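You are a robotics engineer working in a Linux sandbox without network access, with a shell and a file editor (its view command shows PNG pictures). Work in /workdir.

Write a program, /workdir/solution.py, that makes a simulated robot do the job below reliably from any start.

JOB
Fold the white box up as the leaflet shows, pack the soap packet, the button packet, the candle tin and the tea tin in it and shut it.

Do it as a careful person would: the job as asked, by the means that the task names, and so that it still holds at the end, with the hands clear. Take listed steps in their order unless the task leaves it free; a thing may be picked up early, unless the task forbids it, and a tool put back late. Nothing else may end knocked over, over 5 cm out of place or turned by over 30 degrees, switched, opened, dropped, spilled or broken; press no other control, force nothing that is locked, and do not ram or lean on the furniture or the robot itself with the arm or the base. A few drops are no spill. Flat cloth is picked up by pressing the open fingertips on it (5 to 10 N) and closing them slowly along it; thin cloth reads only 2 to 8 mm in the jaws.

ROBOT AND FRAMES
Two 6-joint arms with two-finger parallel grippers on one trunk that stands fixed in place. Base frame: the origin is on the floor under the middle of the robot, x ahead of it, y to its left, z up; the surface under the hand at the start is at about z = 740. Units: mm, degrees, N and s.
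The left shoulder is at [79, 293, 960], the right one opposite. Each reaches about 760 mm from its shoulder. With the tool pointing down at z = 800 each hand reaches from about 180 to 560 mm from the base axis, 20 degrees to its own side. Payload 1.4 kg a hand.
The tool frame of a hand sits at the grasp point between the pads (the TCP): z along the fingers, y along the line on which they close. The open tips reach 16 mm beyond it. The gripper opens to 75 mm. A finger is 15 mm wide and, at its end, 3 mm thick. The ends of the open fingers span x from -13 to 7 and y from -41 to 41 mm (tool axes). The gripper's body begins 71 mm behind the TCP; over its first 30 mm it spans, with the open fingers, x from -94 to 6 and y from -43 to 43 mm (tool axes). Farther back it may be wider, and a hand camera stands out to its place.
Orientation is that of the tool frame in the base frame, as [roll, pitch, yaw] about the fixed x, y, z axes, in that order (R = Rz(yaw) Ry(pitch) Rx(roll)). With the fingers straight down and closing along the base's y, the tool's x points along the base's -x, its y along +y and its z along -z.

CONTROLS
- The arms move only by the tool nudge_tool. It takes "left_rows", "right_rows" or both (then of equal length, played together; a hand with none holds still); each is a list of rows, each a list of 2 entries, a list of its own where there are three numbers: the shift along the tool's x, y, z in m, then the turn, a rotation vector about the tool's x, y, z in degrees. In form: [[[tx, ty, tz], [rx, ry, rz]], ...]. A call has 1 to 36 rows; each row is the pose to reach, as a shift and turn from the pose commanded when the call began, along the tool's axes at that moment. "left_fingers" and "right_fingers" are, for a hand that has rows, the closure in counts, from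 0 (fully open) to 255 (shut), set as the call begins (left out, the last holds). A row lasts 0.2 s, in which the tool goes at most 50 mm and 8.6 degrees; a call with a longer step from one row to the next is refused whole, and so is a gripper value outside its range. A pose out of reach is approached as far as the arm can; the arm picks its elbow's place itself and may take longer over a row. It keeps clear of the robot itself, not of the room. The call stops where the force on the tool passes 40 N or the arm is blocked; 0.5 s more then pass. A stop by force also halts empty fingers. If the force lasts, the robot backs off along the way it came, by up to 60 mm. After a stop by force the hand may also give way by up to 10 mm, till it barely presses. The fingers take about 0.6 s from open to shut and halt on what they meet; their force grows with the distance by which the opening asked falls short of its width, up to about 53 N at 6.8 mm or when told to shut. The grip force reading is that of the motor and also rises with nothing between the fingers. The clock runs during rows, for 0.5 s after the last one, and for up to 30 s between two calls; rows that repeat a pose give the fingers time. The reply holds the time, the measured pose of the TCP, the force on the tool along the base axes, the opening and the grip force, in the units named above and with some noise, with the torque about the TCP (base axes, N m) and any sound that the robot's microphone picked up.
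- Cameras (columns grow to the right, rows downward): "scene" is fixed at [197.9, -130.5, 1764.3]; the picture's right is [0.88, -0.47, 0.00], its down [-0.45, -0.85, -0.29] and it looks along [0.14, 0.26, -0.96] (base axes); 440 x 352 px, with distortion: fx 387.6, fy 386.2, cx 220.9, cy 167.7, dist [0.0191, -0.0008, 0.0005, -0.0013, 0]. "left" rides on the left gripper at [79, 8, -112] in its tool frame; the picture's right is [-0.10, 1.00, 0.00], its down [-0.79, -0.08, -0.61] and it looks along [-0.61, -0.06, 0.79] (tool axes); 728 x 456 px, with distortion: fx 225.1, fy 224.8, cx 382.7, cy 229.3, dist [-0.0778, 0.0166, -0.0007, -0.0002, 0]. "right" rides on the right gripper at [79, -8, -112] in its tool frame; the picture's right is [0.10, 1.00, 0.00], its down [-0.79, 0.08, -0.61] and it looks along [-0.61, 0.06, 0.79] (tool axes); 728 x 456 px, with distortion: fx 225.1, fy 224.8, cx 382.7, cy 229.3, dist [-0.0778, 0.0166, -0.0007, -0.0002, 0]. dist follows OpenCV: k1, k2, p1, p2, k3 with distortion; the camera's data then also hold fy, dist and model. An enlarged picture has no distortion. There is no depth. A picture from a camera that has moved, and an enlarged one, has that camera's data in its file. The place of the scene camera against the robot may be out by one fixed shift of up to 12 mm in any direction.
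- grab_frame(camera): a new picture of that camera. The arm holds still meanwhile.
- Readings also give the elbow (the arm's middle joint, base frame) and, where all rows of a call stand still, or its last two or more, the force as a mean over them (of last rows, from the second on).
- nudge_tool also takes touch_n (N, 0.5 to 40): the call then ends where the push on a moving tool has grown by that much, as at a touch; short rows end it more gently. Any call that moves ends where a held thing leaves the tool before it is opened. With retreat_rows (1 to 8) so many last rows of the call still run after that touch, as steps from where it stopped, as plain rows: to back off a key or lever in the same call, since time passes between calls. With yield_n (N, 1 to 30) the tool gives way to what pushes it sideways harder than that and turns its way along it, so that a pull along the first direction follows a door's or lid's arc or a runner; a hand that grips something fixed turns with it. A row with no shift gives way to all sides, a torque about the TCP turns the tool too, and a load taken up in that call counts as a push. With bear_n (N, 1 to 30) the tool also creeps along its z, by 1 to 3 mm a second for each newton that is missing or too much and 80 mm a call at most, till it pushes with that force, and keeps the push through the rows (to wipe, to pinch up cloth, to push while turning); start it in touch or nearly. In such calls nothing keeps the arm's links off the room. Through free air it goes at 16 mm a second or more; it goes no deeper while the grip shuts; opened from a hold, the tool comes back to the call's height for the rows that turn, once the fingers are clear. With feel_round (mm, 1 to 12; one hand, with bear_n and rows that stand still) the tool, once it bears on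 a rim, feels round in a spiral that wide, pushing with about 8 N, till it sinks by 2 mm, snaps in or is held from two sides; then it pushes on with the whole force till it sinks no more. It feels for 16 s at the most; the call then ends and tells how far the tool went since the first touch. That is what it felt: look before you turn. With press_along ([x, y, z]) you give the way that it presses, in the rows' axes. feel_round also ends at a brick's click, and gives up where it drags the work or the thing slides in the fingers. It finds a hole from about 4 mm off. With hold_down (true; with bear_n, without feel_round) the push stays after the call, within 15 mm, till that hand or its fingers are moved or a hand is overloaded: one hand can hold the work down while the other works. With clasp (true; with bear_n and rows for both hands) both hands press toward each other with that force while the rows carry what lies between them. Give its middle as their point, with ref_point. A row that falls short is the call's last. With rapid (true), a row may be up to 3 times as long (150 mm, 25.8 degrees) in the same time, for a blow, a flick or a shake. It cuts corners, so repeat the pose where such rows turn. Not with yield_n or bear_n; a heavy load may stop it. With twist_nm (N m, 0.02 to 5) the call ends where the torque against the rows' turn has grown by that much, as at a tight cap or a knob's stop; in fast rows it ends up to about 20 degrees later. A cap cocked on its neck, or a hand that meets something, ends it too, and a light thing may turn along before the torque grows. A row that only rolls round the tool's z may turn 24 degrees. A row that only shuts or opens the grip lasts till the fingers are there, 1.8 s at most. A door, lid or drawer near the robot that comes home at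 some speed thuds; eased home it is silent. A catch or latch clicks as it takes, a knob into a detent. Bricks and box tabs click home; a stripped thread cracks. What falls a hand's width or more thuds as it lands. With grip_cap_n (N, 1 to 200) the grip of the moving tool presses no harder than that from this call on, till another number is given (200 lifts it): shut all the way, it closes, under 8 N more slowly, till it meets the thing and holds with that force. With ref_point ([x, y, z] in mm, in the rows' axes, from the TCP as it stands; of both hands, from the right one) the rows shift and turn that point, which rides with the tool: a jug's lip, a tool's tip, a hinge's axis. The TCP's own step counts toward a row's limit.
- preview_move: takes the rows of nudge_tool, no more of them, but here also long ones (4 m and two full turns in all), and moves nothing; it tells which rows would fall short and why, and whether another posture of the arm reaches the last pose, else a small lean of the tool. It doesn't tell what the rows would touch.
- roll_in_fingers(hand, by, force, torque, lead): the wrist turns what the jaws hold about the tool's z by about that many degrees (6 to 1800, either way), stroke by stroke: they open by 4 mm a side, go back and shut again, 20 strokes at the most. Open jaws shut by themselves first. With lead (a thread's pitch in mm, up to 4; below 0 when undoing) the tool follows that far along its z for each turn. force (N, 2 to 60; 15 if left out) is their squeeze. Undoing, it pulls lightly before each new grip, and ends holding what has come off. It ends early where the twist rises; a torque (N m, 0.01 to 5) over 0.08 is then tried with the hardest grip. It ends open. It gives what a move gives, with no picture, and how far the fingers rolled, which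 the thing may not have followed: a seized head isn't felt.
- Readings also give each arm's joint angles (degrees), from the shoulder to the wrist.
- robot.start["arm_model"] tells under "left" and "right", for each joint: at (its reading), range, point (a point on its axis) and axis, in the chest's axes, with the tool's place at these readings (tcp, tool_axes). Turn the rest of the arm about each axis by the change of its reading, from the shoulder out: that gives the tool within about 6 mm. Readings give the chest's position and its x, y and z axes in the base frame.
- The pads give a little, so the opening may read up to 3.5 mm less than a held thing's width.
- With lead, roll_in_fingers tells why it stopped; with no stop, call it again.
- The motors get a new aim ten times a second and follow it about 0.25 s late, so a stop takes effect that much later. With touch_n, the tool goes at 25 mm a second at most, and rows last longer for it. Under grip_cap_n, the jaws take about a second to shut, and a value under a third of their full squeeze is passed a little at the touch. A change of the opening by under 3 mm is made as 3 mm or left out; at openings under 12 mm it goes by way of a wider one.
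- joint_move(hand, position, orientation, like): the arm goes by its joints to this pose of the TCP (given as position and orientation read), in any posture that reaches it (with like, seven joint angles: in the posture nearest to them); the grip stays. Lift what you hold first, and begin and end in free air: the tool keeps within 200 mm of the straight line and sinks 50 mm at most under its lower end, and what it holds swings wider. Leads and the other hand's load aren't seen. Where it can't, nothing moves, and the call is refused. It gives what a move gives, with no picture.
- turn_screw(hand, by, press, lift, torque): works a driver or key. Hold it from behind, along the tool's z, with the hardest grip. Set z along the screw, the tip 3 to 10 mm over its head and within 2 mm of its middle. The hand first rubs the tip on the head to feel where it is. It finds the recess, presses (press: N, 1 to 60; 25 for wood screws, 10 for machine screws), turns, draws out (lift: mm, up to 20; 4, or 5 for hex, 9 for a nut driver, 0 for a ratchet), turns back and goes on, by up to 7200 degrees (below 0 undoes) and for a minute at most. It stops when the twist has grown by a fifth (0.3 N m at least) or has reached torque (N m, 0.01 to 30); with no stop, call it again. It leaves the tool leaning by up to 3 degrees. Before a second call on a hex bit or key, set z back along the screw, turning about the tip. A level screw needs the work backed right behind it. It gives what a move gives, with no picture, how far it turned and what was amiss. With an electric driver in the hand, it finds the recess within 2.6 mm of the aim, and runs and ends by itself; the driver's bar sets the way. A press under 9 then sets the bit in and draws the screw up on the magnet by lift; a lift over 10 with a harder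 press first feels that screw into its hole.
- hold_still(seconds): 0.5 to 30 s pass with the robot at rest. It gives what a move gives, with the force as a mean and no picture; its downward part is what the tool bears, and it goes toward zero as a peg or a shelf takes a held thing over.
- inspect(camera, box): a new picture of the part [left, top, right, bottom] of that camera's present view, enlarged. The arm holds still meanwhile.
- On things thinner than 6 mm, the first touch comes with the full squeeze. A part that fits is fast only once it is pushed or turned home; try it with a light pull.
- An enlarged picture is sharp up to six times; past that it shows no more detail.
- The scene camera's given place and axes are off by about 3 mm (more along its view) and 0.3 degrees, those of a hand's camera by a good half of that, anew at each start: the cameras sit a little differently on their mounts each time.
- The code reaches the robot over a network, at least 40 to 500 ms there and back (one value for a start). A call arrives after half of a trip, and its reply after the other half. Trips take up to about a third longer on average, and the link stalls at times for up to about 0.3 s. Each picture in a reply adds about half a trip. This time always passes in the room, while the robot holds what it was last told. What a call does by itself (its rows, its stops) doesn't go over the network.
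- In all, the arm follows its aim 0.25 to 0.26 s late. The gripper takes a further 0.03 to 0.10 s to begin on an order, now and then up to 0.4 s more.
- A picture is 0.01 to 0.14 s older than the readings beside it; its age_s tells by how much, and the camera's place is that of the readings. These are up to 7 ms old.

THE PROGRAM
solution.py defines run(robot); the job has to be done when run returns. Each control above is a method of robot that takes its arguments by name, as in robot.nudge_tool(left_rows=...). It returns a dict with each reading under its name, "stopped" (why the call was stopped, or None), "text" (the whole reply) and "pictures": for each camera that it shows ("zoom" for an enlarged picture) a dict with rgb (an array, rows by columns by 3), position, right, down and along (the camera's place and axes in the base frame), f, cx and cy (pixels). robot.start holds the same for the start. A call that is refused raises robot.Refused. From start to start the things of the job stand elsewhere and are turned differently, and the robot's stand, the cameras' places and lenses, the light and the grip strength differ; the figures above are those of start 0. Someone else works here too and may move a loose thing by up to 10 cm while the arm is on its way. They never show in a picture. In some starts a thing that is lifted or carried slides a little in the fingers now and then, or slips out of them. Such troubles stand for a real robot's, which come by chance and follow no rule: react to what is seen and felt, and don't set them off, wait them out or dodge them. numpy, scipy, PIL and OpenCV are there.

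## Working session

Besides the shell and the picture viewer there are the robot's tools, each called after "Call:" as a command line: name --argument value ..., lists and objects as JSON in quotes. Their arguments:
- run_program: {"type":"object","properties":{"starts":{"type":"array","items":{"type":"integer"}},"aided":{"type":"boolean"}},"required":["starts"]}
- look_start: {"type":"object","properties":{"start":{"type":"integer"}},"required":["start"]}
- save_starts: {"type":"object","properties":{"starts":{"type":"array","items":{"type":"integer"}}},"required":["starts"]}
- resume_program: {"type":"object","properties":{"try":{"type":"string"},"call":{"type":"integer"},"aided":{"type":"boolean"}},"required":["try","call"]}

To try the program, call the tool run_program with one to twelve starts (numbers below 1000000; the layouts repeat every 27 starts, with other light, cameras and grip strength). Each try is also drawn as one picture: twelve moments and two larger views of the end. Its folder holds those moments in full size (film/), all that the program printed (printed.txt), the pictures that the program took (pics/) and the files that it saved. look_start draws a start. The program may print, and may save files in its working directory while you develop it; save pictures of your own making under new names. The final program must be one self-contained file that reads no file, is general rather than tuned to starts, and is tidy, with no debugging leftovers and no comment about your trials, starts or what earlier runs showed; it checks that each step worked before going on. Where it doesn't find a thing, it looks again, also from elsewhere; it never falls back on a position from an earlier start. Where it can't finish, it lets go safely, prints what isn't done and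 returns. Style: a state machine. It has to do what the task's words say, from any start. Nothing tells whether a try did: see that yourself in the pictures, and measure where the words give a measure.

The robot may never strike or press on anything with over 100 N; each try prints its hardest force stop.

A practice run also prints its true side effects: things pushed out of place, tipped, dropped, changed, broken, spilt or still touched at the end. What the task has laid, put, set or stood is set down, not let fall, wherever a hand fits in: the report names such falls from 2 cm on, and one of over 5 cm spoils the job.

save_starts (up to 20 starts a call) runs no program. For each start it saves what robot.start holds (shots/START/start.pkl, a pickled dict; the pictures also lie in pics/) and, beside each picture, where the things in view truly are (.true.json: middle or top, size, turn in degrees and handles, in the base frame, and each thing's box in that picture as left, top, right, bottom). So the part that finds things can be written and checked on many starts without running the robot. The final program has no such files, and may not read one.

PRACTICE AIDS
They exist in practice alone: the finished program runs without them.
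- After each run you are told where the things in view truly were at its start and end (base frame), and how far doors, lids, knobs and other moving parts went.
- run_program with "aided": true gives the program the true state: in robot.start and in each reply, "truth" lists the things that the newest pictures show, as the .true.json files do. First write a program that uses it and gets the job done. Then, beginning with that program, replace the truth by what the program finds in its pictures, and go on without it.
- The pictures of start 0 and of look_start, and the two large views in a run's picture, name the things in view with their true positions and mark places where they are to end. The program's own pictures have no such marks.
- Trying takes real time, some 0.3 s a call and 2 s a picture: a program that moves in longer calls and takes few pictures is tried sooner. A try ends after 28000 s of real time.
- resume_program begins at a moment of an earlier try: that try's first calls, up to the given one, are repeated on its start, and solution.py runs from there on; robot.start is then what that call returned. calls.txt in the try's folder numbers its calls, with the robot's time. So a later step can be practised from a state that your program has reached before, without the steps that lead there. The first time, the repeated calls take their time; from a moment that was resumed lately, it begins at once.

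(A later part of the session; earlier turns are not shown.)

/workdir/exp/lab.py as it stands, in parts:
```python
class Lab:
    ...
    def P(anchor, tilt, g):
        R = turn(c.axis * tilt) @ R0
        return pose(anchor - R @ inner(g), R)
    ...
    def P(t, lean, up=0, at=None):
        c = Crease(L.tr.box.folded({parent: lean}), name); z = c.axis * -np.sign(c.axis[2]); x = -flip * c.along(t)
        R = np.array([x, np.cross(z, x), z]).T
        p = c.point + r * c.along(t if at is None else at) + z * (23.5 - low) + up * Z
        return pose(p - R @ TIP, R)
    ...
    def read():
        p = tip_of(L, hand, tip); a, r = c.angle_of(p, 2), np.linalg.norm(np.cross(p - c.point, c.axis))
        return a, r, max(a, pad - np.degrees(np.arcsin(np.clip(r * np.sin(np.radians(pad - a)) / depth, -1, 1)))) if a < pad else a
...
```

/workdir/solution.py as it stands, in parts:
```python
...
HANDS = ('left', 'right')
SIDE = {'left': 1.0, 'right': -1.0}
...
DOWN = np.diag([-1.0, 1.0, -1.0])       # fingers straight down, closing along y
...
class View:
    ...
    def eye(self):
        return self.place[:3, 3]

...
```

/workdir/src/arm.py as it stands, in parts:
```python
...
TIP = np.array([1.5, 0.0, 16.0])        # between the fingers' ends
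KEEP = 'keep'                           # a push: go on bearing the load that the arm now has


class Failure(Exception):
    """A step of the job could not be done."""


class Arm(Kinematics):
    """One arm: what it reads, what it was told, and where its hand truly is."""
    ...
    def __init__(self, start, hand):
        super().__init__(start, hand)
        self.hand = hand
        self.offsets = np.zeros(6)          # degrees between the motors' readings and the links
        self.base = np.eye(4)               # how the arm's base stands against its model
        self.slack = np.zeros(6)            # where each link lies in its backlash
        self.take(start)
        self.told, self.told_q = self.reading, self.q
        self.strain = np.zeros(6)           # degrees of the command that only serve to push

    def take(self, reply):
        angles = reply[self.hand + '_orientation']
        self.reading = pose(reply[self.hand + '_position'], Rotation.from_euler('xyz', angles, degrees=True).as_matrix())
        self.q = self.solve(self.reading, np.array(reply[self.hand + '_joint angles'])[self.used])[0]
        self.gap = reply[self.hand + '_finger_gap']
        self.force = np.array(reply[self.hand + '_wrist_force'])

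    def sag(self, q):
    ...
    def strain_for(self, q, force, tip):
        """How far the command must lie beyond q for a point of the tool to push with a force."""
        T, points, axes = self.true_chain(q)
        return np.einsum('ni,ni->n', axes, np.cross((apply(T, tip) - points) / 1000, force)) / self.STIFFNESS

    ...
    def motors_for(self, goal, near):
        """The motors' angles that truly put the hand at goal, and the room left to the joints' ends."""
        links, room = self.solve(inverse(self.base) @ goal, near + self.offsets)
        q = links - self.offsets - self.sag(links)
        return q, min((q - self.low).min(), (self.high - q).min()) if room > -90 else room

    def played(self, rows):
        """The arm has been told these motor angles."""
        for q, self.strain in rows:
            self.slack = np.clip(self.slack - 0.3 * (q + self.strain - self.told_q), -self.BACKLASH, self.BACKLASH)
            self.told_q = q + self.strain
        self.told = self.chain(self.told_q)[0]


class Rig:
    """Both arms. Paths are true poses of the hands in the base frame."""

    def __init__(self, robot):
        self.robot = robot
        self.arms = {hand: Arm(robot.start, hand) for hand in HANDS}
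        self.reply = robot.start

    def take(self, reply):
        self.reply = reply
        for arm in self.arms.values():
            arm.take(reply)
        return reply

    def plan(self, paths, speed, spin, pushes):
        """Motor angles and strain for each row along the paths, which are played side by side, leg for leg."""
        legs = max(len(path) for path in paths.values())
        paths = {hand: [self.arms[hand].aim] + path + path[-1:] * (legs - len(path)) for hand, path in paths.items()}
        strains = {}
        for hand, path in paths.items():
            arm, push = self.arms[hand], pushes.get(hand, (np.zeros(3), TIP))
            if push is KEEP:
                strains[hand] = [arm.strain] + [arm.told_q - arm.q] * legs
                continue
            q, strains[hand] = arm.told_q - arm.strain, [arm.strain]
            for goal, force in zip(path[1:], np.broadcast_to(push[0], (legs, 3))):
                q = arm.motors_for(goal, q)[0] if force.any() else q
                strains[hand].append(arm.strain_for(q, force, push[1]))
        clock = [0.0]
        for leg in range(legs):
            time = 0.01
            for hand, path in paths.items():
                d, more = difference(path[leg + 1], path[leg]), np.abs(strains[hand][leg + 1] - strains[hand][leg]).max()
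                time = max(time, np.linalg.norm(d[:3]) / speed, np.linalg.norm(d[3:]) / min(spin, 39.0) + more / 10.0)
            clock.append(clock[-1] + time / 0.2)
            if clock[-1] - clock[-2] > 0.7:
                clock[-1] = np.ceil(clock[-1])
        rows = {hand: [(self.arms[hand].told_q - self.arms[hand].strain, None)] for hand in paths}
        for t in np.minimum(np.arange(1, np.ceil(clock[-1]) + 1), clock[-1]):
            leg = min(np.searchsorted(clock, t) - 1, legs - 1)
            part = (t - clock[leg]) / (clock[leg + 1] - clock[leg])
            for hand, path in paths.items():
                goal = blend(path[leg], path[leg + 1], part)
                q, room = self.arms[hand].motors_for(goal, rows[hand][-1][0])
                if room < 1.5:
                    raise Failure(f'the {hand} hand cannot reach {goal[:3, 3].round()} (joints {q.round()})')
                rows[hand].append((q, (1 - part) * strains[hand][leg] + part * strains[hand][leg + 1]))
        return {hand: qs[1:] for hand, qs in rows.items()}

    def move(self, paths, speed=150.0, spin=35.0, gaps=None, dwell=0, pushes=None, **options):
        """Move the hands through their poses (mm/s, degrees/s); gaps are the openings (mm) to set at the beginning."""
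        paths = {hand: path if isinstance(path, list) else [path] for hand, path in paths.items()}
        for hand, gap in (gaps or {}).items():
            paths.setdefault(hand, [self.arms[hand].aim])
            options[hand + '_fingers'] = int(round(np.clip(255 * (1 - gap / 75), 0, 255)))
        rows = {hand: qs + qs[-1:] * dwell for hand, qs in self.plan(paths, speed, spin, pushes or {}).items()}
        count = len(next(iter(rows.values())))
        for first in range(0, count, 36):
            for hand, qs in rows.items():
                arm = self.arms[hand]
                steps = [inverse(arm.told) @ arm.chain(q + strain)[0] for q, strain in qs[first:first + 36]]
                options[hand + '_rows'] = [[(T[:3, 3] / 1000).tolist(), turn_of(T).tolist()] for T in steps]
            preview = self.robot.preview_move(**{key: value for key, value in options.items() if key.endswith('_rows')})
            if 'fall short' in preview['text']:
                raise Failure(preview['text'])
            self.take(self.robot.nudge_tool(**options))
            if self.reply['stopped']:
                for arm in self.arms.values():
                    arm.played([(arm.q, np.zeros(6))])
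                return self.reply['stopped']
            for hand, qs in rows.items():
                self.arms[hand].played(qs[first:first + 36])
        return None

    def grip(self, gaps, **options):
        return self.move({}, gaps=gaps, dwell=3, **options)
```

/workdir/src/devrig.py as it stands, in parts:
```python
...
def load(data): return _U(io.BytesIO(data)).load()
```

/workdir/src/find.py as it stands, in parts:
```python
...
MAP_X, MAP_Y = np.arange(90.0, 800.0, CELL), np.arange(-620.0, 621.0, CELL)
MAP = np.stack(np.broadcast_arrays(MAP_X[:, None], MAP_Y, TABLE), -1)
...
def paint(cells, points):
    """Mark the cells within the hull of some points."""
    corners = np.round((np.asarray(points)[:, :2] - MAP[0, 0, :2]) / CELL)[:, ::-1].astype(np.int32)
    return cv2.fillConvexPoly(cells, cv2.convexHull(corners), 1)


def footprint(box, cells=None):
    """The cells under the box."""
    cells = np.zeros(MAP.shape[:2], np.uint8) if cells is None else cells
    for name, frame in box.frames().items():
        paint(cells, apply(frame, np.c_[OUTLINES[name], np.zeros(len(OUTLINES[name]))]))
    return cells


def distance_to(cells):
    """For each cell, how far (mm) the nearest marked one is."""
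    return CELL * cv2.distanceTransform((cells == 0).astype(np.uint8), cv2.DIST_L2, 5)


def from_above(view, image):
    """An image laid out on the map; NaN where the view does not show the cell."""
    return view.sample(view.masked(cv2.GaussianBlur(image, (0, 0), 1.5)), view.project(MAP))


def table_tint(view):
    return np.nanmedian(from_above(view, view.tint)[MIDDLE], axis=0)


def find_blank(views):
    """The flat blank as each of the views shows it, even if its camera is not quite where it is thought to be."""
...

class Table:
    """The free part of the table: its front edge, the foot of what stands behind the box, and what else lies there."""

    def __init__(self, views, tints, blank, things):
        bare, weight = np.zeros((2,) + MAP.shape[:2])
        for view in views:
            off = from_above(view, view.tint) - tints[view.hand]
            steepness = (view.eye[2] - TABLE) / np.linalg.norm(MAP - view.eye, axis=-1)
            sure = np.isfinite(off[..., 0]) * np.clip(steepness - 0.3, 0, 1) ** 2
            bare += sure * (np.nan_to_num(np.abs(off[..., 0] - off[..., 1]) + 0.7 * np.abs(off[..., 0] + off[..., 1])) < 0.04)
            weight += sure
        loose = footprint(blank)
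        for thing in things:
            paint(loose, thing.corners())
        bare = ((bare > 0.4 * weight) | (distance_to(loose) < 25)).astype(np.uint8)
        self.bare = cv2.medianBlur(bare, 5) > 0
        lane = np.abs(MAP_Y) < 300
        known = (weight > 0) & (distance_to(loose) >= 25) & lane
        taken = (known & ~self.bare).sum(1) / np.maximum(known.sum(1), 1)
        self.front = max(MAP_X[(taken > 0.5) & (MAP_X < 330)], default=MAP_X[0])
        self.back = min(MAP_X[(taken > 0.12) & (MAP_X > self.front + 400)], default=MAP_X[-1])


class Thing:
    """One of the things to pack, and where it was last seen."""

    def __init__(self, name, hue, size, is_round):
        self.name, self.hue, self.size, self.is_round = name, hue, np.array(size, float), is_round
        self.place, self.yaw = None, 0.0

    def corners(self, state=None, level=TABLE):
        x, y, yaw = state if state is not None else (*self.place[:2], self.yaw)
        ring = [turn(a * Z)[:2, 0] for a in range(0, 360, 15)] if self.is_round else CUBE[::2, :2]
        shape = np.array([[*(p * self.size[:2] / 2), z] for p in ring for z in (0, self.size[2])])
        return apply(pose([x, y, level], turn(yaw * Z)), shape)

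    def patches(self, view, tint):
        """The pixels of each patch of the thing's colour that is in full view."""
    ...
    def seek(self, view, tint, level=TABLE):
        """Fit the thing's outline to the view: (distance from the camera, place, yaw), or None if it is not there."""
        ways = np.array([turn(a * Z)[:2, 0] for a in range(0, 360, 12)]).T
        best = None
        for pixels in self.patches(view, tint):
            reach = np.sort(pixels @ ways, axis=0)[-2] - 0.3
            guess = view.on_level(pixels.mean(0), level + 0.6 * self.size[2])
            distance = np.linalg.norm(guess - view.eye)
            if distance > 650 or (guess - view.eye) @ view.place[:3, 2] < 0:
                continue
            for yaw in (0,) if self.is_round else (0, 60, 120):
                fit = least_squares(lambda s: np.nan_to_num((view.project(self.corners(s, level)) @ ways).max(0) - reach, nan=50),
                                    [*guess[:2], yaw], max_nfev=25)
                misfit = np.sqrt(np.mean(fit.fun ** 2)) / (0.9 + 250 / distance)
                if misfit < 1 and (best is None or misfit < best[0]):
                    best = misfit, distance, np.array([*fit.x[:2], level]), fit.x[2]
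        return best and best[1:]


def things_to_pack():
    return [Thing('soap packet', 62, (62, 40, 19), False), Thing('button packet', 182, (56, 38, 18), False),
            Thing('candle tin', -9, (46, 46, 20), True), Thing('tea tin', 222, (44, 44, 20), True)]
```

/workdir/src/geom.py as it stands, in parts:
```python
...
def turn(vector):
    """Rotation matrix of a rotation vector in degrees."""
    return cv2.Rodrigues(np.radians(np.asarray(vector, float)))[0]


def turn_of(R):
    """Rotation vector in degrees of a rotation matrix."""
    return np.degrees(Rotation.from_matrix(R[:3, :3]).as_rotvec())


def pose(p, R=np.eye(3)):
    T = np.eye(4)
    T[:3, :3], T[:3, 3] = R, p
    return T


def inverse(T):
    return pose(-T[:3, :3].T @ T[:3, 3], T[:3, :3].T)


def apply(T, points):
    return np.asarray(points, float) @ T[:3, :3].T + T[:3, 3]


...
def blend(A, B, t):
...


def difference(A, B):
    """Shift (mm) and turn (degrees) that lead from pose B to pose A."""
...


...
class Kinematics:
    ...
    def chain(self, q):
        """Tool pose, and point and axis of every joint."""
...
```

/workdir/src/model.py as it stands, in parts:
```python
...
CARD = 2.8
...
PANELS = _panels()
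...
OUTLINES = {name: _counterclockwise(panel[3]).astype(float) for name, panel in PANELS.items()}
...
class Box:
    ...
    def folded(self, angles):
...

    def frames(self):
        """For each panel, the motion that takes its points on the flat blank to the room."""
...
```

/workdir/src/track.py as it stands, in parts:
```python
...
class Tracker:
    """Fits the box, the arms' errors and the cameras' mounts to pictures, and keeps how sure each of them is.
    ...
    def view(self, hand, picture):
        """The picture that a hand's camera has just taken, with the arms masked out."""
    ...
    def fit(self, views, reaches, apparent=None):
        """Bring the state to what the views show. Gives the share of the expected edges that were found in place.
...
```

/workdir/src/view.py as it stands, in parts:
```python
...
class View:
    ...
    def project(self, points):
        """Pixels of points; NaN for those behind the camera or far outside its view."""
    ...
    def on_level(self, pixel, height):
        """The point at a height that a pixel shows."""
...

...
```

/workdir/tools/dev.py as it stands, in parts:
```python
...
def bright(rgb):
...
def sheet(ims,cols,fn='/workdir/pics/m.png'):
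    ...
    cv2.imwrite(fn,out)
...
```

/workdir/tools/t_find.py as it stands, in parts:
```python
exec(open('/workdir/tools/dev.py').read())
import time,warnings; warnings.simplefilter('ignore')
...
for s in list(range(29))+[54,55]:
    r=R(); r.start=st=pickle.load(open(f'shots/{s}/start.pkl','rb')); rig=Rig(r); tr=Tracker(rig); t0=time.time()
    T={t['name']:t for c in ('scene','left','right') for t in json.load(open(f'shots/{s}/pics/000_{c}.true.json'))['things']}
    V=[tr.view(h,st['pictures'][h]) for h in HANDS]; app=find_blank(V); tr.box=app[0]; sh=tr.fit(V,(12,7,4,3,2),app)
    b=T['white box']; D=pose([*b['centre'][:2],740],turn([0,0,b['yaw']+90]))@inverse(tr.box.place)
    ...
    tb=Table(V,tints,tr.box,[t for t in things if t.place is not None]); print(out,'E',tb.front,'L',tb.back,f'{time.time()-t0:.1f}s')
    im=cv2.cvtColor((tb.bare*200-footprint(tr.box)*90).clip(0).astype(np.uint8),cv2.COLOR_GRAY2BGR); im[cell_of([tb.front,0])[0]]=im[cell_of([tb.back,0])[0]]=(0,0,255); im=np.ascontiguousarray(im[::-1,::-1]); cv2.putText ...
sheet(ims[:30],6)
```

View /workdir/pics/m.png

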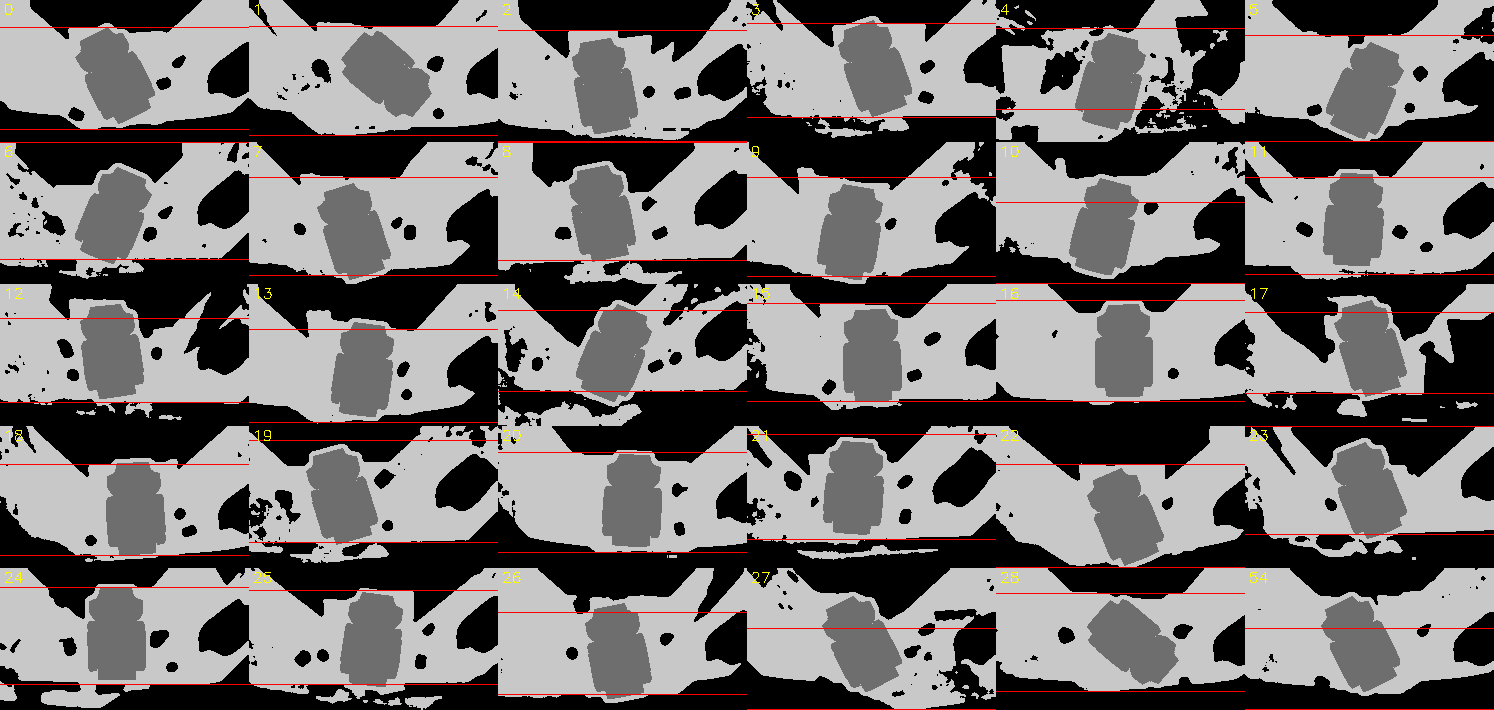

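```bash
cd /workdir && python3 - <<'E'
exec(open('/workdir/tools/dev.py').read())
class R: pass
ims=[]
for s in (3,4,11,25):
    r=R(); r.start=st=pickle.load(open(f'shots/{s}/start.pkl','rb')); rig=Rig(r); tr=Tracker(rig)
    V=[tr.view(h,st['pictures'][h]) for h in HANDS]; app=find_blank(V); tr.box=app[0]; sh=tr.fit(V,(12,7,4,3,2),app)
    for th,v in zip(things_to_pack(),V*2):
        tint=table_tint(v); P=list(th.patches(v,tint))
        if not P: print(s,th.name,'no patch'); continue
        p=P[0]; c=p.mean(0).astype(int); im=bright(v.rgb); m=np.zeros_like(im); m[p[:,1],p[:,0]]=255
        g=v.on_level(p.mean(0),752); ways=np.array([turn(a*Z)[:2,0] for a in range(0,360,12)]).T; reach=np.sort(p@ways,axis=0)[-2]-0.3
        f=min((least_squares(lambda q:(v.project(th.corners(q))@ways).max(0)-reach,[*g[:2],y]) for y in (0,60,120)),key=lambda f:f.cost); print(s,th.name,np.linalg.norm(g-v.eye).round(),f.fun.mean().round(2),f.fun.std().round(2))
        crop=lambda a: cv2.resize(a[max(0,c[1]-35):c[1]+35,max(0,c[0]-35):c[0]+35],(175,175),interpolation=cv2.INTER_NEAREST)
        cv2.polylines(m,[cv2.convexHull(np.round(v.project(th.corners(f.x))).astype(np.int32))],True,(0,0,255)); ims+=[crop(im),crop(m)]
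sheet(ims,8)
E
```

```text
3 soap packet 391.0 1.42 0.55
3 button packet 395.0 1.62 0.53
3 candle tin no patch
3 tea tin no patch
4 soap packet no patch
4 button packet 517.0 1.2 0.43
4 candle tin no patch
4 tea tin 469.0 2.31 1.01
11 soap packet 343.0 1.59 0.55
11 button packet no patch
11 candle tin no patch
11 tea tin 414.0 2.11 0.56
25 soap packet 412.0 1.61 0.72
25 button packet 357.0 1.53 0.53
25 candle tin 390.0 1.47 0.59
25 tea tin no patch
```

View /workdir/pics/m.png

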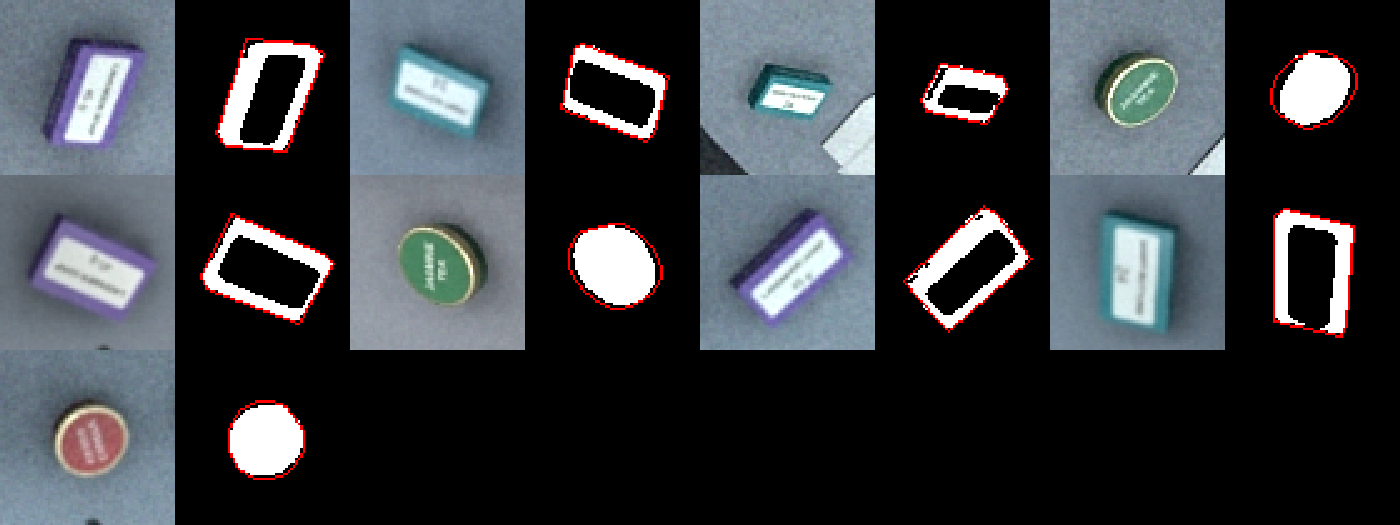

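```bash
cd /workdir && python3 - <<'E'
s=open('src/find.py').read()
a=s.index('class Table:'); b=s.index('class Thing:')
s=s[:a]+'''class Table:
    """The free part of the table: its front edge, the foot of what stands behind the box, and what else lies there."""

    def __init__(self, views, tints, blank, things):
        off, weight = np.zeros(MAP.shape[:2] + (2,)), np.full(MAP.shape[:2], 1e-9)
        for view in views:
            tint = from_above(view, view.tint) - tints[view.hand]
            steepness = (view.eye[2] - TABLE) / np.linalg.norm(MAP - view.eye, axis=-1)
            sure = np.isfinite(tint[..., 0]) * np.clip(steepness - 0.3, 0, 1) ** 3
            off += sure[..., None] * np.nan_to_num(tint)
            weight += sure
        off = cv2.GaussianBlur(off / weight[..., None], (0, 0), 0.8)
        loose = footprint(blank)
        for thing in things:
            paint(loose, thing.corners())
        known = (weight > 1e-4) & (distance_to(loose) > 22)
        warm = np.ma.array(off[..., 0] - off[..., 1], mask=~known)[:, np.abs(MAP_Y) < 300]
        rows = np.ma.median(warm, axis=1).filled(0.1)
        self.front = max(MAP_X[(rows > 0.028) & (MAP_X < 330)], default=MAP_X[0])
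        self.back = min(MAP_X[((warm > 0.07).filled(False).sum(1) > 12) & (MAP_X > self.front + 420)], default=MAP_X[-1])
        self.taken = known & (np.linalg.norm(off, axis=-1) > 0.12) | (weight < 1e-4) | (MAP[..., 0] < self.front)


'''+s[b:]
s=s.replace('''            reach = np.sort(pixels @ ways, axis=0)[-2] - 0.3
''','''            reach = np.sort(pixels @ ways, axis=0)[-2] + 1.2
''')
s=s.replace('''                misfit = np.sqrt(np.mean(fit.fun ** 2)) / (0.9 + 250 / distance)
''','''                misfit = max(fit.fun.std(), 0.7 * abs(fit.fun.mean())) / (0.6 + 250 / distance)
''')
open('src/find.py','w').write(s)
s=open('tools/t_find.py').read().replace("(tb.bare*200-footprint(tr.box)*90)","(~tb.taken*200-footprint(tr.box).astype(int)*90)")
open('tools/t_find.py','w').write(s)
E
python3 tools/t_find.py | cut -d' ' -f1,2,6- | sed 's/  */ /g' | paste - - | cut -c1-190
```

```text
0 0.97 0.2 | 1 -0 | 1 0 | 3 | -- E 145.0 L 795.0 1.0s	1 0.97 | 1 -1 | 1 -3 | 2 | 2 E 115.0 L 795.0 0.9s
2 0.91 | 3 1 | 1 -1 | 1 | 3 E 95.0 L 795.0 0.9s	3 0.97 | 4 0 | 1 1 | 3 | 5 E 175.0 L 795.0 0.9s
4 0.95 | -- | 1 0 | -- | 2 E 90.0 L 665.0 1.0s	5 0.98 0.1] 0.2 | 3 -1 | 4 2 | 1 | 3 E 155.0 L 625.0 1.1s
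6 0.98 | 2 -3 | 3 1 | 1 | -- E 105.0 L 795.0 1.1s	7 0.92 -0.6 | 1 0 | 1 -0 | 5 | -- E 120.0 L 635.0 1.0s
8 1.00 2.7] -1.2 | 1 -1 | 6 3 | 1 | 2 E 200.0 L 795.0 1.1s	9 0.92 -0.3 | 1 -1 | 1 -0 | 2 | 3 E 115.0 L 630.0 1.0s
10 0.98 | 0 1 | 2 -0 | 2 | 7 E 175.0 L 630.0 1.1s	11 0.99 -0.5 | 2 1 | 0 -1 | 1 | 3 E 105.0 L 795.0 0.9s
12 0.97 1.5 | 1 1 | -- | 4 | 3 E 170.0 L 730.0 1.0s	13 0.94 | 0 -0 | 3 -1 | 2 | 3 E 95.0 L 575.0 1.0s
14 0.94 0.1 | -- | -- | 1 | 7 E 90.0 L 795.0 1.0s	15 0.97 0.2 | 2 -1 | 2 -2 | 2 | 3 E 215.0 L 795.0 1.1s
16 0.97 | 2 1 | 2 -1 | 2 | 2 E 205.0 L 795.0 1.0s	17 0.81 1.4 | 2 1 | -- | -- | 5 E 185.0 L 795.0 1.0s
18 0.94 0.2 | 3 -1 | 2 1 | 2 | 2 E 150.0 L 615.0 1.0s	19 0.96 -0.7 | 3 4 | 2 0 | 1 | 3 E 105.0 L 795.0 1.0s
20 0.98 0.3 | 1 0 | -- | 2 | 4 E 165.0 L 795.0 1.1s	21 0.98 | 4 2 | 2 1 | 1 | 6 E 125.0 L 795.0 1.0s
22 0.93 -2.2 | 2 -1 | 1 -0 | 3 | -- E 95.0 L 610.0 1.0s	23 0.98 -1.5 | 1 2 | 3 1 | 3 | -- E 195.0 L 795.0 1.0s
24 0.97 1.3 | 1 -1 | -- | -- | 3 E 95.0 L 710.0 0.9s	25 0.97 -1.2 | 3 -0 | 2 1 | 5 | 6 E 175.0 L 795.0 1.0s
26 0.98 5.2] -0.3 | 3 3 | 2 0 | 4 | 6 E 160.0 L 795.0 1.0s	27 0.97 -0.2 | -- | 1 2 | 3 | -- E 90.0 L 680.0 1.0s
28 0.97 | 1 -1 | 1 -2 | 2 | -- E 175.0 L 795.0 1.0s	54 0.98 | -- | 1 0 | 3 | -- E 165.0 L 795.0 1.0s
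55 0.97 0.3 | 1 0 | 1 -3 | 2 | 1 E 155.0 L 795.0 1.0s	
```

```bash
cd /workdir && python3 - <<'E'
s=open('src/arm.py').read()
s=s.replace("KEEP = 'keep'                           # a push: go on bearing the load that the arm now has\n","")
s=s.replace('''    """A step of the job could not be done."""''','''    """Something went wrong that another try may mend."""''')
s=s.replace('''        self.gap = reply[self.hand + '_finger_gap']
        self.force = np.array(reply[self.hand + '_wrist_force'])
''','''        self.joint_angles = list(reply[self.hand + '_joint angles'])
        self.gap = reply[self.hand + '_finger_gap']
''')
s=s.replace('''    def played(self, rows):''','''    def clearance(self, q):
        """How far (mm) the hand and the wrist stay off the robot's own body."""
        T, points, _ = self.chain(q)
        parts = [(apply(T, [79, 0, -112]), 42), (apply(T, [-94, 0, -70]), 50), (T[:3, 3], 30), (points[4], 68), (points[3], 85)]
        return min(np.hypot(max(p[0] - 150, 0), max(p[2] - 840, 0)) - size for p, size in parts)

    def reaches(self, path):
        """Whether the hand gets to each of these poses with room to spare."""
        q = self.home
        for goal in path:
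            q, room = self.motors_for(goal, q)
            if room < 7 or self.clearance(q) < 5 or self.motors_for(pose(0.025 * (goal[:3, 3] - self.points[1])) @ goal, q)[1] < 0:
                return False
        return True

    def played(self, rows):''')
s=s.replace('''        self.told, self.told_q = self.reading, self.q
''','''        self.told, self.told_q, self.home = self.reading, self.q, self.q
''')
a=s.index('class Rig:')
s=s[:a]+'''class Rig:
    """Both arms. Paths are true poses of the hands in the base frame."""

    def __init__(self, robot):
        self.robot = robot
        self.arms = {hand: Arm(robot.start, hand) for hand in HANDS}
        self.heard = ''

    def call(self, control, **arguments):
        try:
            reply = getattr(self.robot, control)(**arguments)
        except self.robot.Refused as refusal:
            raise Failure(f'{control} was refused: {refusal}')
        if control != 'preview_move':
            self.heard += reply.get('heard') or ''
            for arm in self.arms.values():
                arm.take(reply)
        return reply

    def plan(self, paths, speed, spin, pushes):
        """Motor angles and strain for each row along the paths, which are played side by side, leg for leg."""
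        legs = max(len(path) for path in paths.values())
        paths = {hand: [self.arms[hand].aim] + path + path[-1:] * (legs - len(path)) for hand, path in paths.items()}
        strains = {}
        for hand, path in paths.items():
            arm, (forces, tip) = self.arms[hand], pushes.get(hand, (np.zeros(3), TIP))
            q, strains[hand] = arm.told_q - arm.strain, [arm.strain]
            for goal, force in zip(path[1:], np.broadcast_to(forces, (legs, 3))):
                q = arm.motors_for(goal, q)[0] if force.any() else q
                strains[hand].append(arm.strain_for(q, force, tip))
        clock = [0.0]
        for leg in range(legs):
            time = 0.01
            for hand, path in paths.items():
                d, more = difference(path[leg + 1], path[leg]), np.abs(strains[hand][leg + 1] - strains[hand][leg]).max()
                time = max(time, np.linalg.norm(d[:3]) / speed + more / 25.0, np.linalg.norm(d[3:]) / spin + more / 10.0)
            clock.append(clock[-1] + time / 0.2)
            if clock[-1] - clock[-2] > 0.7:
                clock[-1] = np.ceil(clock[-1])
        rows = {hand: [(self.arms[hand].told_q - self.arms[hand].strain, None)] for hand in paths}
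        for t in np.minimum(np.arange(1, np.ceil(clock[-1]) + 1), clock[-1]):
            leg = min(np.searchsorted(clock, t) - 1, legs - 1)
            part = (t - clock[leg]) / (clock[leg + 1] - clock[leg])
            for hand, path in paths.items():
                goal = blend(path[leg], path[leg + 1], part)
                q, room = self.arms[hand].motors_for(goal, rows[hand][-1][0])
                if room < 1.5:
                    raise Failure(f'the {hand} hand cannot reach {goal[:3, 3].round()}')
                rows[hand].append((q, (1 - part) * strains[hand][leg] + part * strains[hand][leg + 1]))
        return {hand: qs[1:] for hand, qs in rows.items()}

    def move(self, paths, speed=150.0, spin=38.0, gaps=None, dwell=0, pushes=None, **options):
        """Move the hands through their poses, at so many mm and degrees a second.

        gaps: the openings (mm) to set at the beginning. dwell: rows to stand still at the end.
        pushes: for a hand, the force to push with (or one for each pose) and the point of the tool that pushes.
        """
        paths = {hand: path if isinstance(path, list) else [path] for hand, path in paths.items()}
        for hand, gap in (gaps or {}).items():
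            paths.setdefault(hand, [self.arms[hand].aim])
            options[hand + '_fingers'] = int(round(np.clip(255 * (1 - gap / 75), 0, 255)))
        rows = {hand: qs + qs[-1:] * dwell for hand, qs in self.plan(paths, speed, spin, pushes or {}).items()}
        for first in range(0, len(next(iter(rows.values()))), 36):
            part = {}
            for hand, qs in rows.items():
                arm = self.arms[hand]
                steps = [inverse(arm.told) @ arm.chain(q + strain)[0] for q, strain in qs[first:first + 36]]
                part[hand + '_rows'] = [[(T[:3, 3] / 1000).tolist(), turn_of(T).tolist()] for T in steps]
            preview = self.call('preview_move', **part)['text']
            if 'fall short' in preview:
                raise Failure(preview)
            stopped = self.call('nudge_tool', **part, **options)['stopped']
            if stopped:
                for arm in self.arms.values():
                    arm.played([(arm.q, np.zeros(6))])
                raise Failure(stopped)
            for hand, qs in rows.items():
                self.arms[hand].played(qs[first:first + 36])

    def grip(self, hand, gap, force=200.0):
        """Set the fingers of a hand that stands free, and give the opening that they come to."""
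        self.move({}, gaps={hand: gap}, dwell=3 if force > 15 else 7, grip_cap_n=force)
        return self.arms[hand].gap

    def wait(self, seconds):
        self.call('hold_still', seconds=seconds)

    def picture(self, hand):
        return self.call('grab_frame', camera=hand)['pictures'][hand]

    def settle(self):
        """After a stop the commanded poses are only roughly known: command, in free air, those that are read."""
        for hand, arm in self.arms.items():
            T, q = arm.reading, arm.q
            angles = Rotation.from_matrix(T[:3, :3]).as_euler('xyz', degrees=True)
            self.call('joint_move', hand=hand, position=T[:3, 3].tolist(), orientation=angles.tolist(), like=arm.joint_angles)
            arm.played([(q, np.zeros(6))])
'''
open('src/arm.py','w').write(s)
E
cat > src/fold.py <<'E'


# ---------------------------------------------------------------- handling the box

def tool(p, lean=(0, 0), yaw=0.0, tip=TIP):
    """Hand pose with a point of the tool at p; lean moves the wrist toward +x and +y by so many degrees."""
    R = turn([-lean[1], lean[0], 0]) @ turn([0, 0, yaw]) @ DOWN
    return pose(np.asarray(p, float) - R @ np.asarray(tip, float), R)


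def raised(T, height):
    return pose(height * Z) @ T


class Crease:
    """A crease in the box frame, with its panel's direction and the way that it goes at any angle."""

    def __init__(self, box, name):
        parent, point, axis, _ = PANELS[name]
        frame = inverse(box.place) @ box.frames()[parent]
        self.point, self.axis = apply(frame, [*point, CARD / 2]), frame[:3, :3] @ axis
        self.up = frame[:3, 2]
        self.out = np.cross(self.up, self.axis)
        self.depth = ((OUTLINES[name] - point) @ np.cross(Z, axis)[:2]).max()

    def along(self, angle):
        return turn(self.axis * angle) @ self.out

    def onward(self, angle):
        return turn(self.axis * angle) @ self.up

    def at(self, angle, radius, behind=2.0):
        """A point so far behind the panel's outer face."""
        return self.point + radius * self.along(angle) - (CARD / 2 + behind) * self.onward(angle)

    def polar(self, point, behind=2.0):
        """Angle and radius at which a point lies behind the panel."""
        x, y = (point - self.point) @ self.out, (point - self.point) @ self.up
        radius = np.hypot(x, y)
        return (np.degrees(np.arctan2(y, x) + np.arcsin(min(1.0, (CARD / 2 + behind) / radius))) + 90) % 360 - 90, radius


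class Finger:
    """A point of a hand to touch the box with, and the hand's axes in the box frame."""

    def __init__(self, hand, axes, tip=TIP):
        self.hand, self.axes, self.tip = hand, axes, np.asarray(tip, float)

    def at(self, point):
        return pose(np.asarray(point, float) - self.axes @ self.tip, self.axes)


class Hands:
    """Ways to handle the box. Points, poses and forces are in the box frame."""

    def __init__(self, rig, tracker):
        self.rig, self.tracker, self.arms = rig, tracker, rig.arms

    @property
    def box(self):
        return self.tracker.box

    def upright(self, hand, outward, forward=0.0, tip=TIP):
        """A hand that leans to the side of its own arm, and away from the robot, by so many degrees."""
        return Finger(hand, self.box.place[:3, :3].T @ tool(np.zeros(3), (forward, SIDE[hand] * outward))[:3, :3], tip)

    def facing(self, hand, crease, lean, gap, which=1):
        """A hand that closes across a crease and leans outward: the end of its outer (1) or inner (-1) finger."""
        flip = np.sign((self.box.place[:3, :3] @ crease.out)[1])
        axes = turn(-crease.axis * lean) @ np.array([np.cross(flip * crease.out, -Z), flip * crease.out, -Z]).T
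        return Finger(hand, axes, [1.5, which * flip * (gap / 2 + 1.5), 14.5])

    def where(self, finger):
        return apply(inverse(self.box.place) @ self.arms[finger.hand].place, finger.tip)

    def force(self, finger):
        return self.box.place[:3, :3].T @ self.arms[finger.hand].push(finger.tip)

    def go(self, paths, pushes=None, **options):
        place = self.box.place
        self.rig.move({hand: [place @ T for T in path] for hand, path in paths.items()},
                      pushes={hand: (np.array(forces, float) @ place[:3, :3].T, tip)
                              for hand, (forces, tip) in (pushes or {}).items()}, **options)

    def lead(self, finger, points, gap=None, **options):
        """Move a finger through free air."""
        self.go({finger.hand: [finger.at(p) for p in points]}, gaps=None if gap is None else {finger.hand: gap}, **options)

    def push(self, finger, points, forces, speed=40.0, dwell=1, **options):
        """Move a finger through points while it pushes, with one force or with one for each point."""
        self.lead(finger, points, pushes={finger.hand: (forces, finger.tip)}, speed=speed, dwell=dwell, **options)

    def hover(self, finger, point, gap, high=55.0, low=10.0, **options):
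        """Come down to just above a point; gives the place to aim at, which makes up for the arm's trailing."""
        self.lead(finger, [point + high * Z, point + low * Z], gap, dwell=1, **options)
        return point + np.clip(point - self.where(finger), -6, 6) * [1, 1, 0]

    def hold(self, finger, point, force):
        """Press the shut fingertips on a point, and leave them pressing."""
        point = np.array(point, float)
        aim = self.hover(finger, point, 0, high=max(68 - point[2], 45), grip_cap_n=200)
        self.push(finger, [aim - 2.5 * Z], -1.0 * Z, speed=30)
        self.push(finger, [point], -force * Z)

    def lift_off(self, hand, height=70.0):
        aim = self.arms[hand].aim
        self.rig.move({hand: [aim, raised(aim, height)]})

    def wall_grip(self, hand, side, u, yaw):
        """The pose in which a hand grips a standing side wall from above."""
        lean = np.cos(np.radians(self.box.angles[side + ' side']))
        return tool((u, SIDE[side] * (96.5 + 30 * lean), 27), (0, 0), yaw)

    def grab(self, hand, grip):
        self.go({hand: [raised(grip, 58), raised(grip, 41)]}, gaps={hand: 40}, grip_cap_n=200)
        self.go({hand: [grip]}, speed=80, dwell=1)
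        if not 1.0 < self.rig.grip(hand, 0, 30) < 6.0:
            raise Failure('the side wall is not between the fingers')

    def let_go(self, hand):
        self.rig.grip(hand, 36)
        self.lift_off(hand, 48)

    def pry(self, hand, name, goal, press, squeeze, slide=0.0):
        """Start a crease that lies flat: one finger stands behind it, the other squeezes the panel's edge and tilts it up."""
        crease, wide = Crease(self.box, name), 74.0
        level = self.facing(hand, crease, 0, wide, -1)
        inner = np.sign(level.tip[1])

        def standing(gap, tilt):
            return Finger(hand, turn(crease.axis * tilt) @ level.axes, [1.5, inner * (gap / 2 + 1), 16])

        def bear(poses, force, gap, **options):
            self.go({hand: poses}, pushes={hand: (force, standing(gap, 0).tip)}, **({'dwell': 1} | options))

        down, inward, flat = -press * Z, -6.0 * crease.out, -3.0
        foot = crease.point + slide * crease.axis + (crease.depth + 3.5 - wide) * crease.out + CARD / 2 * Z
        aim = self.hover(standing(wide, flat), foot, wide, grip_cap_n=squeeze)
        bear([standing(wide, flat).at(aim - 3 * Z)], -1.0 * Z, 0, speed=30)
        ready = [standing(wide - 4, flat).at(foot)]
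        bear(ready, down, 0.8 * wide, speed=30)
        bear(ready, down + inward, 0.8 * wide, speed=30)
        bear(ready, down + inward, 0.8 * wide, gaps={hand: wide - 22}, grip_cap_n=squeeze, dwell=3)
        gap, tilt = self.arms[hand].gap, flat
        foot[:2] = self.where(standing(gap, 0))[:2]
        if gap > wide - 12:
            angles = np.radians(np.linspace(0, goal, 5)[1:])
            across, height = gap + 1 - crease.depth * (1 - np.cos(angles)), crease.depth * np.sin(angles) - CARD
            tilts = np.degrees(np.arctan2(height, across))
            arc = [standing(span - 1, tilt).at(foot) for span, tilt in zip(np.hypot(across, height), tilts)]
            bear(arc, down + inward, 1.2 * gap, spin=14, dwell=2)
            bear(arc[-1:], down, 1.2 * gap, dwell=0)
            tilt = tilts[-1]
        bear([standing(wide, tilt).at(foot)], down, wide, gaps={hand: 75})
        self.go({hand: [standing(wide, tilt).at(foot), standing(wide, 0).at(foot + 55 * Z)]})

    def swing(self, finger, crease, goal, radius, force=2.0):
        """Push a panel round its crease with the force that it is felt to need; gives the angle that it came to."""
        pad = np.degrees(np.arctan2(-finger.axes[2, 2], -finger.axes[:, 2] @ crease.out))

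        def felt():
            """Where the fingertip is, and the panel's angle, whose edge may rest higher up on the pad."""
            angle, reach = crease.polar(self.where(finger))
            ahead = np.degrees(np.arcsin(np.clip(reach * np.sin(np.radians(pad - angle)) / crease.depth, -1, 1)))
            return angle, reach, max(angle, pad - ahead) if angle < pad else angle

        (angle, reach, panel), stalls = felt(), 0
        while angle < goal - 3 and stalls < 6:
            ends = np.linspace(angle, min(goal, angle + 14), 3)[1:]
            pull = np.clip(0.2 * (radius - reach), -2, 2) - 1.5 * (panel < 30)
            self.push(finger, [crease.at(a, radius) for a in ends],
                      [force * crease.onward(a) + pull * crease.along(a) for a in ends + panel - angle], speed=50)
            before, (angle, reach, panel) = angle, felt()
            force = np.clip(self.force(finger) @ crease.onward(panel), 0, 8)
            stalls += (angle < before + 1.5) * (2 if force > 7 else 1)
        return angle

    def fold(self, hand, name, goal, radius, wait, slide=0.0):
        """Slide a finger under a panel whose crease was started, and fold it over. The box has to be held."""
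        crease = Crease(self.box, name)
        crease.point += slide * crease.axis
        finger = self.facing(hand, crease, 40, 34)
        start = crease.point + (crease.depth + 10) * crease.out
        self.lead(finger, [start + 60 * Z, start + 10 * Z], 34, grip_cap_n=200)
        self.push(finger, [start], -1.0 * Z, speed=30)
        self.push(finger, [start + 1.5 * Z - 16 * crease.out], -2.0 * crease.out - 0.7 * Z, speed=20)
        angle = self.swing(finger, crease, goal, radius)
        if wait and angle > goal - 20:
            self.rig.wait(wait)
        free = max(0.6 * angle - 27, 5)
        away = crease.at(free, radius, 12) + (16 * crease.out if angle < 45 else 0)
        self.lead(finger, [crease.at(a, radius) for a in np.linspace(angle, free, 6)] + [away, away + 55 * Z], speed=80)

    def fold_ear(self, hand, name, goal, wait):
        """Push an ear round with one finger, then pinch it toward its side wall. The box has to be held."""
        crease, s, begin = Crease(self.box, name), SIDE[hand], min(self.box.angles[name], 80)
        radius, middle, lever = (32, 24, 45) if 'front' in name else (39, 36, 41.5)
        up, wide = crease.axis * np.sign(crease.axis[2]), 56.0
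        finger = Finger(hand, np.array([-X, np.cross(up, X), -up]).T, [1.5, -s * wide / 2, 16])
        section = np.array([[x, -s * y, 0] for x in (5.5, -20) for y in (0, 6)]) @ finger.axes.T
        foot = crease.point - 1.5 * up

        def behind(angle):
            normal, along = crease.onward(angle), crease.along(angle)
            corner = section[np.argmax(section @ (normal - 0.01 * along))]
            return foot + (radius - 0.5 * corner @ along) * along - (CARD / 2 + corner @ normal) * normal

        self.lead(finger, [behind(begin - 20) + 50 * up], wide, grip_cap_n=200)
        self.lead(finger, [behind(begin - 20)], speed=80, dwell=1)
        angles = np.linspace(begin, 135, 10)
        self.push(finger, [behind(a) for a in angles], [1.2 * crease.onward(a) for a in angles], speed=50)
        gap = CARD + lever * np.sin(np.radians(goal)) - 0.8
        pinch, between = Finger(hand, finger.axes), [foot - middle * crease.out + (gap - CARD) / 2 * crease.up]
        self.lead(pinch, between, gap, dwell=3)
        self.rig.wait(wait)
        self.lead(pinch, between, wide, dwell=1)
        self.lead(finger, [behind(a) for a in (135, 115, 95, 72)] + [behind(72) + 50 * up], speed=80)

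    def slip_under(self, finger, crease, gap, radius, lifter, grip, height):
        """Tilt the box by a side wall, slide a finger under a panel that lies flat, and set the box down again."""
        outside = crease.point + (crease.depth + 18) * crease.out
        self.lead(finger, [outside + 90 * Z], gap, grip_cap_n=200)
        self.grab(lifter, grip)
        self.go({lifter: [raised(grip, height)]}, dwell=1)
        self.lead(finger, [outside + 10 * Z])
        self.lead(finger, [outside - 6 * crease.out + 2 * Z, crease.point + radius * crease.out + 2.5 * Z], speed=40, dwell=1)
        self.go({lifter: [raised(grip, 3)]}, speed=50, dwell=1)
        self.let_go(lifter)

    def inner_wall(self, front, rim, inner, radius, behind=1.5):
        return Crease(self.box.folded({'front': front, 'rim': rim}), 'inner').at(inner, radius, behind)

    def raise_front(self):
        """Stand the front wall up and bend the inner wall over its top, so that both creases take a set."""
        crease = Crease(self.box, 'front')
        crease.depth = 99.5
        finger = self.facing('right', crease, 48, 30)
        if self.box.angles['front'] < 12:
            self.slip_under(finger, crease, 30, 86, 'left', self.wall_grip('left', 'left', 20, -180), 21)
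            self.hold(self.upright('left', 28), (25, 0, 2), 18)
        else:
            below = crease.at(max(self.box.angles['front'] - 20, 5), 88)
            self.lead(finger, [below + [-45, 0, 70]], 30)
            self.hold(self.upright('left', 28), (25, 0, 2), 18)
            self.lead(finger, [below + [-35, 0, 0], below], speed=80)
        if self.swing(finger, crease, 96, 90) < 80:
            raise Failure('the front wall did not come up')
        rim = Crease(self.box.folded({'front': 92}), 'rim')
        for steps in (((16, 45, 3.2, -1.6), (33, 45, 3.4, -3.2)), ((52, 44, 2.4, -4.8), (70, 42, 1.0, -5.5), (86, 40, 0.0, -6.0))):
            self.push(finger, [rim.at(a, r, 1.5) for a, r, _, _ in steps], [(u, 0, w) for _, _, u, w in steps])
        self.rig.wait(1.5)
        back = [self.inner_wall(90, 58, 8, 34), self.inner_wall(70, 48, 5, 34), self.inner_wall(42, 38, 3, 34, 8)]
        self.lead(finger, back + [back[-1] + [-14, 0, 35]], speed=80)
        self.lift_off('left')

    def roll_inner_wall(self):
        """Ride the inner wall down with one finger, while the other comes down outside, and shut them on the double wall."""
        crease, gap, now = Crease(self.box, 'front'), 34.0, self.box.angles
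        finger = self.facing('right', crease, 22, gap, -1)
        start = self.inner_wall(min(now['front'], 70) - 8, now['rim'] - 3, now['inner'] - 3, 22, 12)
        self.lead(finger, [start + [-25, 0, 45]], gap, grip_cap_n=200)
        self.hold(self.upright('left', 32), (30, 0, 2), 20)
        self.lead(finger, [start], speed=80)
        for front, rim, inner, u, w in ((70, 40, 6, 1.3, -0.8), (88, 48, 10, 2.0, -3.0), (90, 64, 12, 1.2, -6.5)):
            self.push(finger, [self.inner_wall(front, max(rim, now['rim']), max(inner, now['inner']), 22)], (u, 0, w))
        for lean, height, force in ((14, 46, 8), (6, 30, 7), (0, 18, 4), (0, 18, 9), (0, 18, 13)):
            finger = self.facing('right', crease, lean, gap, -1)
            self.push(finger, [(-39, 0, height)], -force * Z)
            if lean == 0 and self.where(finger)[2] < 24:
                break
        else:
            raise Failure('the inner wall did not roll down')
        both = Finger('right', finger.axes)
        self.lead(both, [(-62, 0, 21)], 0, grip_cap_n=14, speed=25, dwell=6)
        if self.arms['right'].gap > 14:
            raise Failure('the inner wall did not close')
        self.push(both, [(-66, 0, 15)], -20 * Z, dwell=2)
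        self.lead(both, [(-66, 0, 15)])
        self.lead(both, [(-66, 0, 15)], 60, grip_cap_n=200, dwell=3)
        self.lead(both, [(-66, 0, 85)], speed=100)
        self.lift_off('left')

    def press_rim(self, v, force):
        """Press on the top of the front wall, which drives the inner wall's tabs into their slots."""
        finger = self.upright('right', 12)
        self.hold(finger, (-63.5, v, 49.5), force)
        self.rig.wait(0.5)
        self.lift_off('right', 45)

    def raise_lid(self):
        """Stand the back wall up with the lid on it, so that its crease takes a set."""
        crease = Crease(self.box, 'back')
        crease.depth = 175.0
        finger = self.facing('left', crease, 50, 75)
        self.slip_under(finger, crease, 75, 160, 'right', self.wall_grip('right', 'right', 35, 0), 25)
        self.hold(self.upright('right', 32), (0, 0, 2), 18)
        angle = self.swing(finger, crease, 98, 160, force=1.0)
        self.rig.wait(5)
        away = crease.point + 230 * crease.out + 90 * Z
        self.lead(finger, [crease.at(a, 160) for a in np.linspace(angle, min(angle, 28), 6)] + [away], speed=100)
        self.lift_off('right', 90)

    def bring_lid_over(self, pusher):
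        """Hold the tray by its front wall, and push the lid till it hangs over the tray; gives its angle."""
        now, holder = self.box.angles, self.upright('right', 50)
        self.lead(pusher, [(300, 0, 190)], 0, grip_cap_n=200)
        self.hold(holder, (-65, 0, 50), 12)
        start = min(now['back'], 80) - 10
        hinge = Crease(self.box.folded({'back': start}), 'lid')
        self.lead(pusher, [hinge.at(now['lid'], 125, 45), hinge.at(now['lid'], 103, 14)])
        backs = np.linspace(start + 15, 90, 4)
        hinges = [Crease(self.box.folded({'back': back}), 'lid') for back in backs]
        self.push(pusher, [hinge.at(now['lid'], 103) for hinge in hinges],
                  [f * hinge.onward(now['lid']) for f, hinge in zip((0.3, 0.5, 0.8, 1.2), hinges)], speed=70)
        lids = np.linspace(min(now['lid'], 50), 58, 5)[1:]
        self.push(pusher, [hinges[-1].at(a, 103) for a in lids], [1.8 * hinges[-1].onward(a) for a in lids], speed=60)
        self.lead(holder, [(-65, 0, 50), (-110, 0, 75), (-115, 0, 150)])
        return hinges[-1].polar(self.where(pusher), 6)[0]

    def shut(self):
        """Bring the lid over, tuck its flap behind the front wall with the pad of one finger, and press it down with the other."""
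        v, back = -40 * Y, self.upright('left', 55)
        lid, flap = self.bring_lid_over(back), self.box.angles['flap']
        hinge, lower = Crease(self.box.folded({'back': 90}), 'lid'), self.upright('right', 6, tip=[1.5, -37.5, 15.5])

        def on_flap(lid, flap, behind=0.0):
            return Crease(self.box.folded({'back': 90, 'lid': lid}), 'flap').at(flap, 28, behind) + v

        self.lead(lower, [on_flap(lid, flap, 25) - 10 * X, on_flap(lid, flap, 12)], 75)
        self.lead(lower, [on_flap(lid + 4, flap + 6)], speed=30, dwell=1)
        stop = np.array([72.5, 0, 36]) + v
        self.lead(back, [hinge.at(lid, 103, 25), (110, 0, 100), stop + 16 * X])
        self.lead(back, [stop], speed=30, dwell=1)

        def tuck(finger, point, more):
            force = np.clip(self.force(lower), -5, 5) * [1, 0, 1] + more * X
            self.go({'right': [finger.at(point)], 'left': [back.at(stop)]}, speed=30, dwell=1,
                    pushes={'right': (force, lower.tip), 'left': (-force[0] * X, TIP)})
            return force[0]

        for lid, flap, more in ((63, 76, 0.5), (66, 88, 0.5), (67, 98, 0.5), (67, 106, 0.5), (68, 106, 0), (73, 106, 0)):
            inward = tuck(lower, on_flap(lid, flap), more)
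        for lean, down in ((0, 6), (-5, 9), (-7, 12)):
            lower = self.upright('right', lean, tip=lower.tip)
            self.go({'right': [lower.at(np.array([-56, 0, 59]) + v)], 'left': [back.at(stop)]}, speed=30, dwell=1,
                    pushes={'right': ((inward, 0, -down), lower.tip * [1, -1, 1]), 'left': (-inward * X, TIP)})
        self.go({hand: [self.arms[hand].place] for hand in ()} or
                {'right': [lower.at(np.array([-60, 0, 59]) + v)], 'left': [back.at(stop)]}, dwell=1)
        self.go({'right': [lower.at(np.array([-66, 0, 130]) + v)], 'left': [back.at(stop + [60, 0, 40])]}, speed=80)

    def press_lid(self):
        """Press the lid down over its flap, and the back wall home."""
        top, back = self.upright('right', 15), self.upright('left', 55)
        self.lead(back, [(140, 0, 90)], 0)
        self.hold(top, (-44, 0, 52), 10)
        self.lead(back, [(88, 0, 38)])
        self.push(back, [(71, 0, 38)], -2.5 * X)
        self.rig.wait(3)
        self.lead(back, [(74, 0, 38), (140, 0, 90)], speed=80)
        self.lift_off('right', 70)
E
python3 - <<'E'
s=open('/workdir/src/fold.py').read()
s=s.replace("""        self.go({hand: [self.arms[hand].place] for hand in ()} or
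                {'right': [lower.at(np.array([-60, 0, 59]) + v)], 'left': [back.at(stop)]}, dwell=1)""","""        self.go({'right': [lower.at(np.array([-60, 0, 59]) + v)], 'left': [back.at(stop)]}, dwell=1)""")
open('/workdir/src/fold.py','w').write(s)
E
```

```text
(no output)
```

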